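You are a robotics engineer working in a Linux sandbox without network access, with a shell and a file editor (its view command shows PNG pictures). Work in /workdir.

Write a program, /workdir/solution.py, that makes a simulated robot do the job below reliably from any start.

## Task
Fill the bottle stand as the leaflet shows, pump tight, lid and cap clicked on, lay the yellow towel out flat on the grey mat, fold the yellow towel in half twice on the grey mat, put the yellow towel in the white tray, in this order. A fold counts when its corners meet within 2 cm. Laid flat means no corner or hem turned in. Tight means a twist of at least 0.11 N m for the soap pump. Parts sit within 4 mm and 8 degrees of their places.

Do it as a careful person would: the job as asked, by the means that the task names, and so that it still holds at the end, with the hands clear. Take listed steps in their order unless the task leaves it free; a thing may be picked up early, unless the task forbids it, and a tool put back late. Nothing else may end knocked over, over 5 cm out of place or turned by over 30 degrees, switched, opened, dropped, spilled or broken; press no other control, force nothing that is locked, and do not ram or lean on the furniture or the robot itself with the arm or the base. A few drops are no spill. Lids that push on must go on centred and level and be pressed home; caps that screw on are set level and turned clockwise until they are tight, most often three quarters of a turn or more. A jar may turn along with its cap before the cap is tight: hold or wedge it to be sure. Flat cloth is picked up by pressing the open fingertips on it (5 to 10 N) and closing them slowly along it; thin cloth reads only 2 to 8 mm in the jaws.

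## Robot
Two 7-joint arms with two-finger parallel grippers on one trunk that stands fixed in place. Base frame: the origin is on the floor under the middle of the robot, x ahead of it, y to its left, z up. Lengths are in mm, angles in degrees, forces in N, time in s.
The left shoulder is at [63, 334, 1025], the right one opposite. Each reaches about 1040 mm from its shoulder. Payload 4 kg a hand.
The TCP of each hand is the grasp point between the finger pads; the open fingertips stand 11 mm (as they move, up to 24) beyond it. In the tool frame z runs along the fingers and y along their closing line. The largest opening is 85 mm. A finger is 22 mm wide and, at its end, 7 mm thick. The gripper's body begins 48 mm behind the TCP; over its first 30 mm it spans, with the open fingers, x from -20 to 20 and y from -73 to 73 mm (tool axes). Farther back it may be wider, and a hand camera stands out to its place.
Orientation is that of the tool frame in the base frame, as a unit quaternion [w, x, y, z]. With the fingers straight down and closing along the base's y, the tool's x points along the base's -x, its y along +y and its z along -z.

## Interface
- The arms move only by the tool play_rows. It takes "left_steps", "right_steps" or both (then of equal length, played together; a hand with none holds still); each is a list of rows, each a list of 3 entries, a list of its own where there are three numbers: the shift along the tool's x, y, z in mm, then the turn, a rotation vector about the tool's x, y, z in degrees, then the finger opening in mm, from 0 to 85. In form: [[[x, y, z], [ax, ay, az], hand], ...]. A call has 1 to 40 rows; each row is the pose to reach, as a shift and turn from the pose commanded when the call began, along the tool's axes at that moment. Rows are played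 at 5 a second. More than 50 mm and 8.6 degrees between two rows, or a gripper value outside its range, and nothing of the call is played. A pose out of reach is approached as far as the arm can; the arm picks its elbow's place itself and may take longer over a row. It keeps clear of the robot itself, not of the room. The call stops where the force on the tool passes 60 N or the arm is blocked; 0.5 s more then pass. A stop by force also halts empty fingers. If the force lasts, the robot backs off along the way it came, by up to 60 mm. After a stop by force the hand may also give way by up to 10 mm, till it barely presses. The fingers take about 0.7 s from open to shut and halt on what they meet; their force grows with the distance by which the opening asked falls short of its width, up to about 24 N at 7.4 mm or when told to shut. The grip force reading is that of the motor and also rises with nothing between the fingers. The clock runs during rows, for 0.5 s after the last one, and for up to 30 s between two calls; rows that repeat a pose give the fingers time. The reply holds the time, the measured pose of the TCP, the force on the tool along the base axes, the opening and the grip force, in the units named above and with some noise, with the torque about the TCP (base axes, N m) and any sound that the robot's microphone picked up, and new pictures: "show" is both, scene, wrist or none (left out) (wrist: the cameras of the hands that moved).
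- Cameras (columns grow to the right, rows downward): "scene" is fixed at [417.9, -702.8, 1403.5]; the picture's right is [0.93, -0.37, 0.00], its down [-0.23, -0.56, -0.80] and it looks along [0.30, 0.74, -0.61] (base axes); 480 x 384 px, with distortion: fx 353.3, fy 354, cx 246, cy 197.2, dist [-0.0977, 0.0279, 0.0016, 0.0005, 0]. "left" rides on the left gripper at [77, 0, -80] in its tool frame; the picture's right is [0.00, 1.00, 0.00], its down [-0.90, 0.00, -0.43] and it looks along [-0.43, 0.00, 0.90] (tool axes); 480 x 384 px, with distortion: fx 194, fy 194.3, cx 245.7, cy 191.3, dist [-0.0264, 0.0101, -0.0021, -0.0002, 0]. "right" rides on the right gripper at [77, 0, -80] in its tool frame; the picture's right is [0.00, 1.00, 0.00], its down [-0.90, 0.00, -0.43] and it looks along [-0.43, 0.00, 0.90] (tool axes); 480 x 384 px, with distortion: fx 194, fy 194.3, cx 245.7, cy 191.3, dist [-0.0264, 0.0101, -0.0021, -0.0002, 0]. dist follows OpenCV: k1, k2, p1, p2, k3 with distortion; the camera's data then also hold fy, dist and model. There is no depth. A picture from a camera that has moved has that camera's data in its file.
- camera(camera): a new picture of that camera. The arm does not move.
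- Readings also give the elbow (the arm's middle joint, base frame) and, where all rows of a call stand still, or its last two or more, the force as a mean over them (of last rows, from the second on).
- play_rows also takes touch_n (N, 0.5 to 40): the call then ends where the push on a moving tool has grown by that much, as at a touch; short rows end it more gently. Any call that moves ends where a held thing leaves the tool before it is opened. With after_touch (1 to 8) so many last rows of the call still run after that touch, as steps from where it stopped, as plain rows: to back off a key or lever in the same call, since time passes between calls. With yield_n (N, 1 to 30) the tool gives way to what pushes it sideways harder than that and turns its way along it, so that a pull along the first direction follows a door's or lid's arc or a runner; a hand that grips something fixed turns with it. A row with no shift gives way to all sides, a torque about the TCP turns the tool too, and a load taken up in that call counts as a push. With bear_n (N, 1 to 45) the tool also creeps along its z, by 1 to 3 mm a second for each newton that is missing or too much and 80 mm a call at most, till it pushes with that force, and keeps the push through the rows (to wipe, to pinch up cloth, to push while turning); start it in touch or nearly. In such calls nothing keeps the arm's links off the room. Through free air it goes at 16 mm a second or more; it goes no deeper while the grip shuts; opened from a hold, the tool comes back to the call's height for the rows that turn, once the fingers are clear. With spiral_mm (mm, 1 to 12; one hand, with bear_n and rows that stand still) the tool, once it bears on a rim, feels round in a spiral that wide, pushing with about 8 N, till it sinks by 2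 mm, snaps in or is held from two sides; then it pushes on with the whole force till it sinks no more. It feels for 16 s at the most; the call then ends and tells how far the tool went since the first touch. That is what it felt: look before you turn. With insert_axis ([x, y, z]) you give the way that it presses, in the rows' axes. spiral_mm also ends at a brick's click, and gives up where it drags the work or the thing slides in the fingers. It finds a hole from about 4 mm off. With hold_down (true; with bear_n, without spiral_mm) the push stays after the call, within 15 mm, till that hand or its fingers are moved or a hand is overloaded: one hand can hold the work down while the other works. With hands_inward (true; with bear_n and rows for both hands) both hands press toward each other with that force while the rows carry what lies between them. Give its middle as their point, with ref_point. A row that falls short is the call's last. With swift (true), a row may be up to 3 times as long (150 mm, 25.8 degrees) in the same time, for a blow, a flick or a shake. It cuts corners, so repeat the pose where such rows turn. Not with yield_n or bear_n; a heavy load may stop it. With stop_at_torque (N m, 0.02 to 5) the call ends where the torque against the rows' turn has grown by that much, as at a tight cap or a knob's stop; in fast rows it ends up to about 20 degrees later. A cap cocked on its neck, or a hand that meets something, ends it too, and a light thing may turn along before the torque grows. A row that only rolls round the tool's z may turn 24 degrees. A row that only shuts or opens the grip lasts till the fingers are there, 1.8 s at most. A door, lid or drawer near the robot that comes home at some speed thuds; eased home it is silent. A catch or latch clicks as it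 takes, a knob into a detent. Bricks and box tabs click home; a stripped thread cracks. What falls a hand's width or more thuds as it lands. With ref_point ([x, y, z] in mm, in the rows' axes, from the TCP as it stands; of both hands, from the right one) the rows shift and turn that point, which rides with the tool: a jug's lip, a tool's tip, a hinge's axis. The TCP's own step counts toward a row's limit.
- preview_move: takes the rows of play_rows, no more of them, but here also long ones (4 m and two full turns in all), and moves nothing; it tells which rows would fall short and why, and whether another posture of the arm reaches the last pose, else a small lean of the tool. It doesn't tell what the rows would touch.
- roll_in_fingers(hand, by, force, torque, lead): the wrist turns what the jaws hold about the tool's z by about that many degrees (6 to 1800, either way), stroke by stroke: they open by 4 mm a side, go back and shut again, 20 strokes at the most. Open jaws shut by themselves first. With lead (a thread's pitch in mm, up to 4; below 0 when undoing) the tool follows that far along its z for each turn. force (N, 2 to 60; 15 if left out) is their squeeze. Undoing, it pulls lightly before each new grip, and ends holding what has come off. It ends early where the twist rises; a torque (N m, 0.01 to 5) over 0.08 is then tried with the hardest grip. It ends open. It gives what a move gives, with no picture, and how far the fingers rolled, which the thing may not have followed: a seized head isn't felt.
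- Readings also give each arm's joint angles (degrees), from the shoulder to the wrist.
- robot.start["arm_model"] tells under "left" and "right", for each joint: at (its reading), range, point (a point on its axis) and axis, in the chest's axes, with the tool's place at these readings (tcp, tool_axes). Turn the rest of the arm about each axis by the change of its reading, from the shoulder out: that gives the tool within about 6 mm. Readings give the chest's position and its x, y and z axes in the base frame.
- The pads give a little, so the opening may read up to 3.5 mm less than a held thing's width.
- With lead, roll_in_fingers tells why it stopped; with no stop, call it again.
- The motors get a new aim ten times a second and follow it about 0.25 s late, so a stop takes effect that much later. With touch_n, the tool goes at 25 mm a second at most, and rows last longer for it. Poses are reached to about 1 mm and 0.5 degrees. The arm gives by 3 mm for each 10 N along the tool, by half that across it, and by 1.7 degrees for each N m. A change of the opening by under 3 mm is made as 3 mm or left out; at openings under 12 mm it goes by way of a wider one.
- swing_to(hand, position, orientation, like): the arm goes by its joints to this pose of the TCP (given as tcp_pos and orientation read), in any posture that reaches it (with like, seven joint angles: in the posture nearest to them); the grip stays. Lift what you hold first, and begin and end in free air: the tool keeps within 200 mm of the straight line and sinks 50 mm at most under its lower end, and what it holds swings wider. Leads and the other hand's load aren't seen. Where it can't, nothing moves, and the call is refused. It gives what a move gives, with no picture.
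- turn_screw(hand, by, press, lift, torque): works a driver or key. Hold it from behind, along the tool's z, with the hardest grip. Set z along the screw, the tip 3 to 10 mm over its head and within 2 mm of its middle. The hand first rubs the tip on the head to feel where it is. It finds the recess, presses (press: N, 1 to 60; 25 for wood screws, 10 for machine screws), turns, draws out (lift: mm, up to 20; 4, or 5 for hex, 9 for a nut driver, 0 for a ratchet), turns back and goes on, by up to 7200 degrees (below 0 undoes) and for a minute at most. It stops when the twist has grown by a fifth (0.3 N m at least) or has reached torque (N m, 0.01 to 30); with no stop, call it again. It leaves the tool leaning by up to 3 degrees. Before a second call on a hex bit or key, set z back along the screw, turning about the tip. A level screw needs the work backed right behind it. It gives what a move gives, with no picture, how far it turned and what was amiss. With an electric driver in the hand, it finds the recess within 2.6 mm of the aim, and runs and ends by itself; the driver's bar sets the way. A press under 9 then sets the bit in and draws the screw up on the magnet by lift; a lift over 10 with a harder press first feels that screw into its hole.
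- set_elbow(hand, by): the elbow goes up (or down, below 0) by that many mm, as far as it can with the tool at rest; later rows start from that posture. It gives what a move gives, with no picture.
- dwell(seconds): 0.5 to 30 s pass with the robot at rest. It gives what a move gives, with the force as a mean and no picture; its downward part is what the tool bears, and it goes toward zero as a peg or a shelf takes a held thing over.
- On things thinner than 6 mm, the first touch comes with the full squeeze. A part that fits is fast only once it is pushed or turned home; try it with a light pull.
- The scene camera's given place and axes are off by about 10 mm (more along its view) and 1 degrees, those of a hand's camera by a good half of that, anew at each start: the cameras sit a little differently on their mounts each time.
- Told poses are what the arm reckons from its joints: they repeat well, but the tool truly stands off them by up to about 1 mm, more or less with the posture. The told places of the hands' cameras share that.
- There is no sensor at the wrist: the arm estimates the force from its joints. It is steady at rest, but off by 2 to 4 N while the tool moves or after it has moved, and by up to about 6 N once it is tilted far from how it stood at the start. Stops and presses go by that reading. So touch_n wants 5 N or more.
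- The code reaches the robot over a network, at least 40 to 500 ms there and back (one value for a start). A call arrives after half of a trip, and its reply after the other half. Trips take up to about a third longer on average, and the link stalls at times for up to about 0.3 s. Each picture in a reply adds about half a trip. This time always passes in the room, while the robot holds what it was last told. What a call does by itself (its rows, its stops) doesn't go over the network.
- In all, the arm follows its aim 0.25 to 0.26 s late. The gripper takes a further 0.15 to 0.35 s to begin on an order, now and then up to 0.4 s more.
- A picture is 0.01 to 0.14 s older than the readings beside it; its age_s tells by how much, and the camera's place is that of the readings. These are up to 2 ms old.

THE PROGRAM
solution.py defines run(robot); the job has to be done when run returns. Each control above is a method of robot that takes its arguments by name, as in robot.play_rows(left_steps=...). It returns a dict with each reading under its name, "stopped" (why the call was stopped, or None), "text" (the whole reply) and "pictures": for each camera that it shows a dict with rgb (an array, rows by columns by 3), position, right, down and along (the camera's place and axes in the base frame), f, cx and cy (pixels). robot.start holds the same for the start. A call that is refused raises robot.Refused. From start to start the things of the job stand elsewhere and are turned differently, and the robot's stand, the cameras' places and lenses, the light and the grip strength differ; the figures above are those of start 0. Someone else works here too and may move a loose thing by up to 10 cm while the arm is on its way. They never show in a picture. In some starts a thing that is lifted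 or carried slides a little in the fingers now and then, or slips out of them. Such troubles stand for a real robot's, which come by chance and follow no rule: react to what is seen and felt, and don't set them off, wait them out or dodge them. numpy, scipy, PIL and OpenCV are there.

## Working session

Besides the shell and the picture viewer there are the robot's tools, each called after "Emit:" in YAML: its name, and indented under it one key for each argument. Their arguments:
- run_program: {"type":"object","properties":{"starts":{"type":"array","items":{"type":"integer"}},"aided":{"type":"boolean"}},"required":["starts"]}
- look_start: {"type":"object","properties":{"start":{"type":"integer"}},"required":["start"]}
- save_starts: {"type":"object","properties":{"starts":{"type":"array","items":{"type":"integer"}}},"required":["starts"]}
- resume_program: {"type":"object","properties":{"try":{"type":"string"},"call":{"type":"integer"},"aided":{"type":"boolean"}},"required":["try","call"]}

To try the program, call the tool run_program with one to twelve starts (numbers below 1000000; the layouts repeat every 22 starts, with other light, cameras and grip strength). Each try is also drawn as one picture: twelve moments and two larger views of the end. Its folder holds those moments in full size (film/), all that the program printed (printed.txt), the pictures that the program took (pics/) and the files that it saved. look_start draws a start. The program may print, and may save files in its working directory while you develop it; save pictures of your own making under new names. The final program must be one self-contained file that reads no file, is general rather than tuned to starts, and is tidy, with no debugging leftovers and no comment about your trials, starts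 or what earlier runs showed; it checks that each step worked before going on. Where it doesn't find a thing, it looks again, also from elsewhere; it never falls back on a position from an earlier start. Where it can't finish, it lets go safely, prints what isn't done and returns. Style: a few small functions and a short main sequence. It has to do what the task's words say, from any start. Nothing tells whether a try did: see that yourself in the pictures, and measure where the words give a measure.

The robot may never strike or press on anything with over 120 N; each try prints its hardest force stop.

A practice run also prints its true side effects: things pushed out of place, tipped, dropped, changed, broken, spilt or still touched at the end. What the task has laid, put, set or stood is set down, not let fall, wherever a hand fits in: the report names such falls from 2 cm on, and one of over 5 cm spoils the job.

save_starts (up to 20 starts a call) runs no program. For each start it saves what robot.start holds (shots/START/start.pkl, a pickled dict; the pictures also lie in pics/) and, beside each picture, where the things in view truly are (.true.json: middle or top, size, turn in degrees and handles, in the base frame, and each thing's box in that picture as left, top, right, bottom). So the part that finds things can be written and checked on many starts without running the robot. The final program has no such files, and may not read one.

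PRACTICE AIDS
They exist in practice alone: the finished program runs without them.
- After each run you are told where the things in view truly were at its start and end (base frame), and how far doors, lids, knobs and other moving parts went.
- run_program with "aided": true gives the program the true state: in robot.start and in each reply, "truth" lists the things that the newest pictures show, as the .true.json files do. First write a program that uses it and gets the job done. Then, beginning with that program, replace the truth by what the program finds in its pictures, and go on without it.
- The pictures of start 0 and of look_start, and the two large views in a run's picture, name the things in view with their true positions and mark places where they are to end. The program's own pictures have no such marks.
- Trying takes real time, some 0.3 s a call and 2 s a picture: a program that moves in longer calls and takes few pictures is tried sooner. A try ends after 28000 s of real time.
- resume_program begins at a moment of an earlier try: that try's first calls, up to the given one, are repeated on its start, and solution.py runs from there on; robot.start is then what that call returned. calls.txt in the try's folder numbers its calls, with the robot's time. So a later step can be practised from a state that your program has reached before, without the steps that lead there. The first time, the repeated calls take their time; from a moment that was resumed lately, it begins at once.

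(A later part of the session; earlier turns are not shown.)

```bash
cd /workdir; cat dev/m_towel.py dev/xt.py dev/x10.py dev/devlog.py
```

```text
# ---------------------------------------------------------------- the towel

HEM_EDGE, PLAIN_EDGE = 292.0, 312.0
PIXEL = 2.0
YELLOW = colour((255, 300), (0.7, 9), (30, 999))
Corner = namedtuple("Corner", "p inward hem score")
Pinch = namedtuple("Pinch", "point axes opening sweep")
K = dict(drag_inset=36, twist=1, lay_tilt=25, lay_inset=33, d1=34, k1=9, side1=16, apex1=90, end1=10, open1=24, lean1=0, slow=1,
         d2=40, k2=12, along2=70, lean2=10, apex2=100, end2=14, open2=28, s3=28, force=8, retreat=1.0)


def reddish(rgb):
    return rgb[..., 0] > 135


def crossing(p, way, other, other_way):
    """Where two lines meet."""
    return p + way * np.linalg.lstsq(np.c_[way, -other_way], other - p, rcond=None)[0][0]


class Cloth:
    """The towel's outline as the views show it on a map, and the corners on it."""

    def __init__(self, views, plane):
        self.plane, grid = plane, plane.grid(640, PIXEL)
        yellow, bright = (np.fmin.reduce([view.votes(grid, test) for view in views]) for test in (YELLOW, reddish))
        self.yellow, unseen = ndimage.binary_opening(yellow > 0), np.isnan(yellow)
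        cloth = self.yellow | (bright > 0) & (ndimage.distance_transform_edt(~self.yellow) < 8.5)
        cloth = cv2.morphologyEx(cloth.astype(np.uint8), cv2.MORPH_CLOSE, np.ones((5, 5), np.uint8))
        ring = max(cv2.findContours(cloth, cv2.RETR_EXTERNAL, cv2.CHAIN_APPROX_NONE)[0], key=cv2.contourArea, default=None)
        self.area = 0.0 if ring is None else cv2.contourArea(ring) * PIXEL ** 2
        self.whole, self.corners = False, []
        if self.area > 3000:
            columns, rows = ring[:, 0].T
            self.whole = ndimage.binary_dilation(unseen, iterations=2)[rows, columns].mean() < 0.02
            points = grid[np.r_[rows, rows[0]], np.r_[columns, columns[0]]]
            run = np.r_[0, np.cumsum(norm(np.diff(points, axis=0)))]
            self.ring = np.stack([np.interp(np.arange(0, run[-1], PIXEL), run, c) for c in points.T], -1)
            self.middle = grid[cv2.drawContours(np.zeros_like(cloth), [ring], 0, 1, -1) > 0].mean(0)
            self.corners = sorted(self.find_corners(), key=lambda corner: -corner.score)

    def share_yellow(self, points):
        rows, columns = np.clip((self.plane.local(points)[:, :2] + 640) / PIXEL, 0, len(self.yellow) - 1).round().astype(int).T
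        return self.yellow[rows, columns].mean()

    def find_corners(self):
        """Bends of the outline; the towel's own corners are square and sharp, with the white hem along one arm."""
        ring = self.ring
        back, ahead = (unit(np.roll(ring, shift, 0) - ring) for shift in (15, -15))
        bend = np.where(np.cross(ahead, back)[:, 2] > 0, (back * ahead).sum(1), -1)
        for k in np.nonzero((bend > -0.7) & (bend == ndimage.maximum_filter1d(bend, 25, mode="wrap")))[0]:
            arms = [ring[(k + side * np.arange(4, 26)) % len(ring)] for side in (1, -1)]
            ways = [unit(arm[11:].mean(0) - arm[:11].mean(0)) for arm in arms]
            p = crossing(arms[0].mean(0), ways[0], arms[1].mean(0), ways[1])
            white = [1 - min(self.share_yellow(arm[6:] + depth * side * cross(UP, way)) for depth in (5, 9, 12))
                     for arm, way, side in zip(arms, ways, (1, -1))]
            score = 1 - abs(angle_between(*ways) - 90) / 45 - norm(p - ring[k]) / 30 - 0.5 * (1 - abs(white[0] - white[1]))
            yield Corner(p if norm(p - ring[k]) < 12 else ring[k], unit(back[k] + ahead[k]), ways[np.argmax(white)], score)

    def edge(self, first, second):
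        """The length that the towel's edge has between two of its corners."""
        way = unit(second.p - first.p)
        return HEM_EDGE if abs(first.hem @ way) + abs(second.hem @ way) > 1 else PLAIN_EDGE

    def bounds(self, quad):
        """The four corners of the outline, whose sides should run about as those of the given ones do."""
        quad, lines = quad + self.middle - quad.mean(0), []
        for k in range(4):
            side = frame((quad[k - 1] + quad[k]) / 2, heading(quad[k] - quad[k - 1]))
            along, across, _ = side.local(self.ring).T
            near = (abs(along) < 0.4 * norm(quad[k] - quad[k - 1])) & (abs(across) < 50)
            slope, offset = np.polyfit(along[near], across[near], 1) if near.sum() > 10 else (0, 0)
            lines.append((side.at(0, offset), side.R @ (1, slope, 0)))
        return np.array([crossing(*lines[k], *lines[(k + 1) % 4]) for k in range(4)])

    def flat(self):
        """The four corners in turn if the towel lies out to its full size, else None."""
        corners = sorted(self.corners[:4], key=lambda corner: heading(corner.p - self.middle))
        if len(corners) < 4 or min(corner.score for corner in corners) < 0.2:
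            return None
        short = [self.edge(corners[k - 1], corners[k]) - norm(corners[k].p - corners[k - 1].p) for k in range(4)]
        skew = norm(corners[0].p - corners[2].p) - norm(corners[1].p - corners[3].p)
        log('FLAT', np.array(short), skew, self.area / HEM_EDGE / PLAIN_EDGE)
        if max(short) < 14 and abs(skew) < 20 and self.area > 0.94 * HEM_EDGE * PLAIN_EDGE:
            return np.array([corner.p for corner in corners])
        return None


def tips_at(point, R, opening=0):
    """The place of the TCP that has the fingertips astride a point, their lowest edge at its height."""
    return point - tip_length(opening) * R[:, 2] + 9 * np.clip(8 * R[2, 0], -1, 1) * R[:, 0] + abs(R[2, 1]) * opening / 2 * UP


def pinch_axes(hand, point, azimuth, least=0):
    """Axes with the camera toward the azimuth that lean, both fingertips level, as little as the arm's reach allows."""
    for tilt in sorted(range(-40, 57, 2), key=lambda tilt: abs(tilt - least)):
        R = aim(azimuth, tilt)
        if min(hand.ease(tips_at(point + rise * UP, R), R, 38) for rise in (0, 30)) > 0.2:
            break
    return R


def held_way(hand, steps):
    """Poses of the tool that take pinched cloth through points, each with the camera's azimuth there."""
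    way = []
    for point, azimuth in steps:
        R = hand.within_reach(point + 30 * UP, aim(azimuth))
        way.append((tips_at(point, R), R))
    return way


def arc(start, end, apex):
    """Points on the way of an edge that is folded over."""
    return [start + (end - start) * share + rise * apex * UP
            for share, rise in ((0.1, 0.5), (0.35, 1), (0.6, 1), (0.88, 0.5), (1, 0))]


class Laundry:
    """The towel and its tray. A plan is {hand: (pinch, way)}."""

    def __init__(self, rig, mat, things):
        self.rig, self.mat, self.top = rig, mat, mat.p[2]
        self.side = np.sign(mat.local(things[0].p)[1])
        self.spot = frame(mat.at(-14, -16 * self.side), heading(mat.R[:, 0]))
        self.where = mat.at(150, -260 * self.side)
        self.tray = Thing("white tray", [(block((-115, 115), (-115, 115), (21, 25)), WHITE)], sides=4)
        self.walls = Body([Solid(block((111, 115), (-115, 115), (0, 25)) @ turn(a * UP)) for a in range(0, 360, 90)])
        self.obstacles = [*things, self.walls, leaflet(mat.at(200, 205 * self.side), mat.R)]
        self.find_tray()

    def stow(self, *hands):
        for hand in hands:
            if norm(hand.p - hand.rest[0]) > 20:
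                self.rig.fly(hand, *hand.rest, 85, self.top + 190)

    def views(self, target, above=330):
        hand = self.rig.nearest(target)
        self.stow(self.rig.other(hand))
        return [look(hand, target, hand.bearing(target) + side, 70, above, self.top + HEADROOM) for side in (-30, 30)]

    def see(self, height=3, above=330):
        """The towel, from where it was last, else from other places."""
        places = [self.mat.at(0, 0), self.mat.at(100, -330 * self.side), self.mat.at(-100, -350 * self.side), self.mat.at(200, 0)]
        for place in places + places:
            cloth = Cloth(self.views(self.where, above), frame(self.mat.p + height * UP, heading(self.mat.R[:, 0])))
            self.where, above = at_height(cloth.middle, self.top) if cloth.area > 3000 else place, 360
            if cloth.whole:
                self.note(cloth)
                return cloth
        raise Trouble("the towel is not to be seen")

    # Handling

    def rate(self, plan):
        """How well the arms can follow a plan: 1 is with ease, under 0 not at all."""
        poses = {hand: [(tips_at(pinch.point, pinch.axes, pinch.opening), pinch.axes), *way] for hand, (pinch, way) in plan.items()}
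        scores = [4 * hand.ease(p, R, 25) for hand in plan for p, R in poses[hand]]
        if min(scores) > 0:
            for hand, (pinch, _) in plan.items():
                points = np.concatenate([hand_points(p, R, pinch.opening) for p, R in poses[hand]])
                scores += [(body.gap(points) - 4) / 20 for body in self.obstacles]
            for first, second in zip(*poses.values()) if len(plan) > 1 else []:
                spines = [hand.spine(*pose) for hand, pose in zip(plan, (first, second))]
                scores.append((norm(spines[0][:, None] - spines[1]).min() - 110) / 60)
        tilt = max(angle_between(R[:, 2], -UP) for hand in plan for _, R in (poses[hand][0], poses[hand][-1]))
        return min(0.6, *scores) - 0.004 * tilt

    def pinch(self, plan):
        """Presses the open fingers on the cloth, shuts them and lifts a little; tells what each hand holds."""
        rig = self.rig
        self.stow(*(hand for hand in rig.hands if hand not in plan or len(plan) > 1 and norm(hand.p - plan[rig.other(hand)][0].point) < 350))
        for hand, ((point, R, opening, sweep), _) in plan.items():
            p = tips_at(point, R, opening)
            rig.fly(hand, p + 30 * UP, R, opening, self.top + 170)
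            rig.go(hand, p + 3 * UP, R, step=15)
            shares = [0, 0, 0, 0.22, 0.44, 0.66, 1, 1, 1, 1] if sweep.any() else [0, 0, 0, 1, 1]
            rig.play({hand: [(hand.p + share * sweep, hand.R, opening * (1 - share)) for share in shares]},
                     bear_n=K['force'], insert_axis=(-UP @ hand.R).tolist())
        rig.play({hand: [(hand.p + lift * UP, hand.R, 0) for lift in (8, 16, 16)] for hand in plan})
        log('PINCH', {hand.name: float(hand.read("width")) for hand in plan})
        return np.array([hand.read("width") for hand in plan])

    def carry(self, plan):
        self.rig.follow({hand: [(p, R, 0) for p, R in way] for hand, (_, way) in plan.items()}, step=28)
        log('HELD', {hand.name: float(hand.read("width")) for hand in plan})

    def release(self, hands, opening, away=0 * UP):
        """Opens the fingers and draws them off the cloth."""
        self.rig.play({hand: [(hand.p + abs(hand.R[2, 1]) * opening / 2 * UP, hand.R, opening)] * 5 for hand in hands})
        self.rig.follow({hand: [(p, hand.within_reach(p, hand.R), None) for p in (
            hand.p + 15 * away + 2 * UP, hand.p + 35 * away + 7 * UP, hand.p + 45 * away + 35 * UP, hand.p + 45 * away + 80 * UP)]
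            for hand in hands})

    # Laying out

    def lays(self, cloth, corners):
        """Plans that lift the towel by two neighbouring corners and lay it down backward, with their worth."""
        for first, second in product(corners, repeat=2):
            along = level(second.p - first.p)
            body = cross(UP, along) * np.sign(cross(UP, along) @ first.inward)
            if (not 210 < norm(second.p - first.p) < 330 or first.inward @ unit(body + along) < 0.75
                    or second.inward @ unit(body - along) < 0.75):
                continue
            points = [corner.p + K['lay_inset'] * corner.inward for corner in (first, second)]
            start, span = np.mean(points, 0), cloth.edge(first, second) / 2 - 24
            length = HEM_EDGE + PLAIN_EDGE - cloth.edge(first, second) - 23
            for way in (self.spot.R @ toward(azimuth) for azimuth in range(0, 360, 90)):
                twist = wrap(heading(way) - heading(body))
                end = self.spot.p - (length - 23) / 2 * way
                top = end + (length + 25) * way + (length + 45) * UP
                steps = [(start + (top - start) * (0.25, 0.25, 0.4), 0.2), (start + (top - start) * (0.6, 0.6, 0.8), 0.6), (top, 1), (top, 1),
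                         (end + 5 * way + 28 * UP, 1), (end - 5 * way + 18 * UP, 1), (end + 7 * UP, 1)]
                plan = {}
                for hand, point, side in zip(self.rig.hands, points, (-1, 1)):
                    azimuth = hand.bearing(point)
                    plan[hand] = (Pinch(point, pinch_axes(hand, point, azimuth, K['lay_tilt']), 44, 0 * UP),
                                  held_way(hand, [(middle + side * span * turn(share * twist * UP) @ along, azimuth + share * twist)
                                                  for middle, share in steps]))
                if abs(twist) < 135:
                    yield min(first.score, second.score) + 1 - abs(twist) / 500 + 0.1 * way @ self.spot.R[:, 0], plan, (first, second)

    def drags(self, cloth, corners):
        """Plans that draw the towel by one corner across the mat, lifting it clear first where it lies in the way."""
        end, way = self.spot.at(-126, 130 * self.side), self.spot.R @ unit([1, -self.side, 0])
        for corner, hand, aside, deeper in product(corners, self.rig.hands, (0, 45, -45, 90, -90), (0, 12, 24)):
            point, twist = corner.p + (K['drag_inset'] + deeper) * corner.inward, wrap(heading(way) - heading(corner.inward))
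            azimuth = hand.bearing(point) + aside
            if (point - end) @ way > 250 and abs(twist) < 80:
                twist = twist if K['twist'] else 11
                steps = [(point + 30 * UP, 0), (point + (end - point) * 0.4 + 105 * UP, 0.6)]
            else:
                top = end + 390 * way + 420 * UP
                steps = [(point + (top - point) * (share, share, share ** 0.6), share) for share in (0.15, 0.4, 0.7, 1, 1)]
            steps += [(end + 8 * way + 45 * UP, 1), (end - 8 * way + 25 * UP, 1), (end + 9 * UP, 1)]
            plan = {hand: (Pinch(point, pinch_axes(hand, point, azimuth), 48, 0 * UP),
                           held_way(hand, [(p, azimuth + share * twist) for p, share in steps]))}
            yield corner.score - abs(twist) / 400 - abs(aside) / 600 - deeper / 100 - norm(point - hand.shoulder) / 4000, plan, (corner,)

    def flatten(self):
        """Lays the towel out on the mat till all of it is seen to lie flat there; gives its corners."""
        spurned = []
        for _ in range(24):
            cloth = self.see()
            quad = cloth.flat()
            if quad is not None and abs(self.spot.local(quad)[:, :2]).max() < 178:
                return quad
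            corners = [corner._replace(score=corner.score - 0.6 * sum(norm(corner.p - p) < 25 for p in spurned)) for corner in cloth.corners]
            plans = [*self.lays(cloth, [corner for corner in corners if corner.score > 0.3]), *self.drags(cloth, corners)]
            for worth, plan, taken in sorted(plans, key=lambda choice: -choice[0]):
                if self.rate(plan) > 0:
                    break
            else:
                raise Trouble("no corner of the towel is within reach")
            log('PLAN', 'lay' if len(plan) > 1 else 'drag', worth, self.rate(plan), [(h.name, c.p[:2].round().tolist()) for h, c in zip(plan, taken)],
                [way[-1][0].round().tolist() for _, way in plan.values()])
            try:
                widths = self.pinch(plan)
                bad = [corner.p for corner, width in zip(taken, widths) if width < 2 or width > 6.2 and worth > 0]
                spurned = spurned + bad if bad else []
                if not bad:
                    self.carry(plan)
                    self.where = self.spot.p
            except Trouble as trouble:
                log('TROUBLE', trouble)
            self.release(plan, 44)
        raise Trouble("the towel does not lie flat")

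    # Folding

    def fold_plans(self, hand, start, end, reach, lean_in, apex):
        """Ways for a hand to pinch across the edge at the start and to lay that edge down at the end."""
        way = level(end - start)
        for azimuth in heading(way) + 90, heading(way) - 90:
            point = start + (reach[0] - 22) * way
            pinch = Pinch(point, lean(heading(way), lean_in) @ pinch_axes(hand, point, azimuth), 44, 22 * way * K['slow'])
            yield pinch, held_way(hand, [(p, azimuth) for p in arc(start + reach[0] * way, end - reach[1] * way, apex)])

    def fold_once(self, quad):
        """Folds the flat towel with both hands; gives the corners that should now bound it, the open side first."""
        choices = []
        for k, step in product(range(4), (1, -1)):
            a, b, c, d = (quad[(k + step * n) % 4] for n in range(4))
            inset, way = K['side1'] * level(b - a), level(c + d - a - b)
            for left, right in product(*(list(self.fold_plans(hand, start + side * inset, end + side * inset + K['end1'] * UP,
                                                              (K['d1'], K['d1'] - K['k1']), K['lean1'], K['apex1']))
                                         for hand, start, end, side in zip(self.rig.hands, (a, b), (d, c), (1, -1)))):
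                plan = dict(zip(self.rig.hands, (left, right)))
                choices.append((self.rate(plan) + 0.1 * way @ self.spot.R[:, 0], plan, way, np.array([d, c, (b + c) / 2, (a + d) / 2])))
        worth, plan, way, half = max(choices, key=lambda choice: choice[0])
        log('PLAN fold1', worth, heading(way), [round(heading(p.axes[:, 0])) for p, _ in plan.values()])
        if worth < -0.1:
            raise Trouble("the towel does not lie within reach of both hands")
        try:
            if self.pinch(plan).min() < 2:
                raise Trouble("the fingers missed the towel")
            self.carry(plan)
        finally:
            self.release(plan, K['open1'], way * K['retreat'])
        self.where = half.mean(0)
        return half

    def fold_twice(self, half):
        """Folds the halved towel with one hand; gives the corners that should now bound it, the towel's own first."""
        choices = []
        for hand, (a, b, c, d) in product(self.rig.hands, (half, half[[1, 0, 3, 2]])):
            inset, way = K['along2'] * level(c + d - a - b), level(b - a)
            quarter = np.array([b, c, (c + d) / 2, (a + b) / 2])
            onward = max(self.rate(plan) for plan in self.lifts(quarter))
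            for plan in self.fold_plans(hand, a + inset, b + inset + (6 + K['end2']) * UP, (K['d2'], K['d2'] - K['k2']), K['lean2'], K['apex2']):
                choices.append((self.rate({hand: plan}) + min(0, onward), {hand: plan}, way, quarter))
        worth, plan, way, quarter = max(choices, key=lambda choice: choice[0])
        log('PLAN fold2', worth, heading(way), [(h.name, round(heading(p.axes[:, 0]))) for h, (p, _) in plan.items()])
        if worth < -0.1:
            raise Trouble("the towel does not lie within reach")
        try:
            if self.pinch(plan).min() < 6:
                raise Trouble("the fingers missed a layer of the towel")
            self.carry(plan)
        finally:
            self.release(plan, K['open2'], way * K['retreat'])
        self.where = quarter.mean(0)
        return quarter

    def lifts(self, quarter, tray=None):
        """Plans that take the folded towel by the place where its corners meet and, given the tray, lay it in there."""
        inward = unit(level(quarter[1] - quarter[0]) + level(quarter[3] - quarter[0]))
        point = at_height(quarter[0] + K['s3'] * inward, self.top)
        for hand, azimuth in product(self.rig.hands, (heading(inward), heading(-inward))):
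            pinch = Pinch(point, pinch_axes(hand, point, azimuth), 85, 0 * UP)
            if tray is None:
                yield {hand: (pinch, [])}
            for way in (tray.R @ toward(a) for a in range(45, 360, 90)) if tray else []:
                twist, end = wrap(heading(way) - heading(inward)), at_height(tray.p, self.top) - (106 - K['s3']) * way
                lifted, top = point + 110 * inward + 240 * UP, end + 185 * way + 240 * UP
                steps = [(point + 20 * inward + 70 * UP, 0), (lifted, 0), *((lifted + (top - lifted) * s, s) for s in (0.25, 0.5, 0.75, 1, 1)),
                         (top - 5 * way - 45 * UP, 1), (end + 40 * way + 70 * UP, 1), (end + 12 * UP, 1)]
                yield {hand: (pinch, held_way(hand, [(p, azimuth + share * twist) for p, share in steps]))}

    def find_tray(self):
        for target in (self.mat.at(-80, -350 * self.side), self.mat.at(80, -420 * self.side), self.mat.at(-80, -520 * self.side)):
            views = self.views(target)
            if find(self.tray, views, frame(target, 0).grid(400, 6.0), [(R, self.top - MAT_THICKNESS) for R, _ in self.tray.rests(0)], [],
                    [10, 10, 0.01, 0.01, 0.01, 5], (10, 4, 2)) > 0.3:
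                self.walls.p, self.walls.R = self.tray.p, self.tray.R
                return self.tray
        raise Trouble("the white tray is not to be seen")

    def put_away(self, quarter, tray):
        plan = max(self.lifts(quarter, tray), key=lambda plan: self.rate(plan) - 0.001 * sum(
            norm(turn_of(way[-1][1] @ pinch.axes.T)) for pinch, way in plan.values()))
        log('PLAN tray', self.rate(plan), [(h.name, round(heading(p.axes[:, 0])), w[-1][0].round().tolist()) for h, (p, w) in plan.items()])
        try:
            if self.pinch(plan).min() < 6:
                raise Trouble("the fingers missed a layer of the towel")
            self.carry(plan)
        finally:
            self.release(plan, 70)
        self.where = at_height(tray.p, self.top)

    def note(self, cloth):
        pass

def run(robot):
    robot = Spy(robot); rig = robot.rig = Rig(robot)
    try: job(robot, rig)
    except Exception: log(traceback.format_exc())

def begin(robot, rig):
    for h in rig.hands: rig.swing(h, *h.rest)
    mat, views = find_mat(rig), []
    for hand in reversed(rig.hands):
        if norm(hand.shoulder - mat.p) < 900:
            views += calibrate(hand, mat); rig.fly(hand, *hand.rest, 85, mat.p[2] + 190)
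            log('MAT', mat.p, heading(mat.R[:, 0]), hand.mount.round(2).tolist(), hand.gain.round(2).tolist())
    return mat, Bench(rig, mat, views)

def bottles(robot, rig, B):
    B.survey()
    for part in (B.jar, B.gargle, B.soap, B.pump): B.bring(part)
    try: B.tighten()
    except Trouble as e: log('TROUBLE', e); B.let_go()
    for part in (B.lid, B.cap):
        B.bring(part); B.click(part)
    B.inspect(part)

def tc(robot): return np.array(robot.T['yellow towel']['own_corners'])

def towel_trials(robot, rig, W, choose, until):
    def note(cloth):
        c = tc(robot); log('SEEN', robot.n, robot.T['yellow towel']['lies_open'], f'{cloth.area / 292 / 312:.2f}', c[:, :2].astype(int).tolist(),
                           [(round(float(k.score), 2), int(norm(c[:, :2] - k.p[:2]).min())) for k in cloth.corners[:5]])
    W.note = note
    rnd = np.random.RandomState(START); trial = 0
    while rig.reply['time_s'] < until:
        trial += 1
        pick = choose(rnd, trial); K.update(pick); log('TRIAL', trial, rig.reply['time_s'], pick)
        try:
            quad = W.flatten(); c0 = tc(robot)
            half = W.fold_once(quad)
            cloth = W.see(8); seen = cloth.bounds(half); c1 = tc(robot)
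            t = level(half[0] + half[1] - half[2] - half[3]); u = level(half[1] - half[0]); F = frame(half[:2].mean(0), heading(t)); s = np.sign(F.R[:, 1] @ u)
            L = lambda p: (F.local(p) * (1, s, 1))[..., :2].round()
            l0 = L(c0); fix = sorted(np.argsort(l0[:, 0])[2:], key=lambda k: l0[k, 1]); mov = sorted(np.argsort(l0[:, 0])[:2], key=lambda k: l0[k, 1])
            log('F1', json.dumps(dict(n=robot.n, K=pick, err=(L(c1[mov]) - L(c1[fix])).tolist(), moved=(L(c1[fix]) - l0[fix]).tolist(), seen=L(seen).tolist(), want=L(half).tolist(), true=L(c1[fix + mov]).tolist(), before=l0[fix + mov].tolist())))
            if norm(L(c1[mov]) - L(c1[fix])).max() > 45: continue
            for again in range(3):
                try: quarter = W.fold_twice(seen); break
                except Trouble as e:
                    log('TROUBLE', e); seen = W.see(8).bounds(half); c1 = tc(robot)
            else: continue
            cloth = W.see(14, 280); seen = cloth.bounds(quarter); c2 = tc(robot)
            t = level(quarter[0] + quarter[1] - quarter[2] - quarter[3]); u = level(quarter[0] - quarter[1]); F = frame(quarter[0], heading(t)); s = np.sign(F.R[:, 1] @ u)
            k = int(L(c1[fix[1]])[0] > L(c1[fix[0]])[0]); order = [fix[k], mov[k], mov[1 - k], fix[1 - k]]
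            spread = lambda c: int(norm(c[:, None, :2] - c[None, :, :2]).max())
            log('F2', json.dumps(dict(n=robot.n, K=pick, spread=spread(c2), true=L(c2[order]).tolist(), z=(c2[order, 2] - 744).tolist(), before=L(c1[order]).tolist(), seen=L(seen).tolist(), want=L(quarter).tolist())))
            if spread(c2) > 50: continue
            tray = W.find_tray() if K.get('tray') else W.spot
            W.put_away(seen, tray)
            W.see(14, 280); c3 = tc(robot)
            log('F3', json.dumps(dict(n=robot.n, K=pick, spread=[spread(c2), spread(c3)], centre=(np.array(robot.T['yellow towel']['centre']) - tray.p)[:2].round().tolist(), open=robot.T['yellow towel']['lies_open'], top=robot.T['yellow towel']['top_z'],
                rel=(c3[order] - c3.mean(0)).round().tolist())))
        except Trouble as e:
            log('TROUBLE', e)
            if 'flat' in str(e) or 'seen' in str(e) or 'corner' in str(e): break

def choose(r, trial):
    c = lambda *v: v[r.randint(len(v))]
    return dict(twist=c(0, 1), d1=c(30, 38), slow=c(1, 1, 0), retreat=c(0, 1), open1=c(24, 40), end1=c(8, 16), d2=c(34, 44), lean2=c(6, 14), s3=c(22, 30, 38), tray=int(trial > 1 and START % 2))

def job(robot, rig):
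    mat, B = begin(robot, rig)
    if START in (21, 12, 6): return bottles(robot, rig, B)
    towel_trials(robot, rig, Laundry(rig, mat, [B.stand]), choose, 130)


# ---- development aids
import os, time, pickle, json, re, traceback
START = int(re.search(r'start(\d+)', os.getcwd()).group(1)) if re.search(r'start(\d+)', os.getcwd()) else -1
_LOG = open('log.txt', 'a') if START >= 0 else None
np.set_printoptions(precision=1, suppress=True, linewidth=200)
def log(*a):
    print(*[round(float(x), 2) if isinstance(x, (float, np.floating)) else x for x in a], file=_LOG, flush=True)
class Spy:
    def __init__(s, robot):
        s._r = robot; s.start = robot.start; s.Refused = robot.Refused; s.n = 0; s.t0 = time.time(); s.last = robot.start; s.truth = robot.start.get('truth'); s.T = {}; s.rig = None
        s.note(s.truth)
    def note(s, truth):
        for t in truth or []: s.T.setdefault(t['name'], {}).update(t)
    def __getattr__(s, name):
        def call(**kw):
            try:
                r = getattr(s._r, name)(**kw)
            except s.Refused as e:
                log('REFUSED', name, e); raise
            s.n += 1
            if 'time_s' in r: s.last = r
            if r.get('truth') is not None: s.truth = r['truth']; s.note(s.truth)
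            hs = [h for h in ('left', 'right') if h + '_steps' in kw or kw.get('hand') == h]
            o = {k: (v if not isinstance(v, list) else np.round(v, 2).tolist()) for k, v in kw.items() if not k.endswith('_steps')}
            msg = f"#{s.n} t={r.get('time_s')} rt={time.time()-s.t0:.0f} {name} {o}"
            if 'time_s' in r:
                for h in hs:
                    msg += f" | {h[0]} n={len(kw.get(h+'_steps',[]))} p={r[h+'_tcp_pos']} w={r[h+'_width']} gf={r[h+'_grip_force']} F={r[h+'_ft_force']} Tz={r[h+'_torque'][2]} q={np.round(r[h+'_joint angles']).astype(int).tolist()}"
            extra = [l for l in r['text'].split('\n') if not re.match(r'(left_|right_|chest|time_s|taken|left joints allow|right joints allow)', l)]
            log(msg, *(['>>', *extra] if extra else []))
            for cam, pic in r['pictures'].items():
                os.makedirs('v', exist_ok=True)
                h = getattr(s.rig, cam, None)
                pickle.dump({'cam': cam, 'pic': pic, 'state': {k: v for k, v in s.last.items() if k not in ('pictures', 'arm_model', 'truth')}, 'truth': r.get('truth'),
                             'mount': h and h.mount, 'gain': h and h.gain}, open(f'v/{s.n:03d}_{cam}.pkl', 'wb'))
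            return r
        return call
    def thing(s, name, key='centre'):
        return next((t for t in s.truth if t['name'] == name and key in t), None)
def report(robot, bench, tag, things=None):
    for t in things or bench.things:
        k = robot.T.get(t.name)
        if k is None or t.p is None: log('TRUTH', tag, t.name, 'missing', t.p, k); continue
        q = t.local(t.points()); c = t.place((q.min(0) + q.max(0)) / 2)
        log('TRUTH', tag, t.name, 'err', c - k['centre'], 'yaw', wrap(heading(t.R[:, 0]) - k['yaw'] - 90), 'true', k['centre'], k['yaw'], k['tilt'])
```

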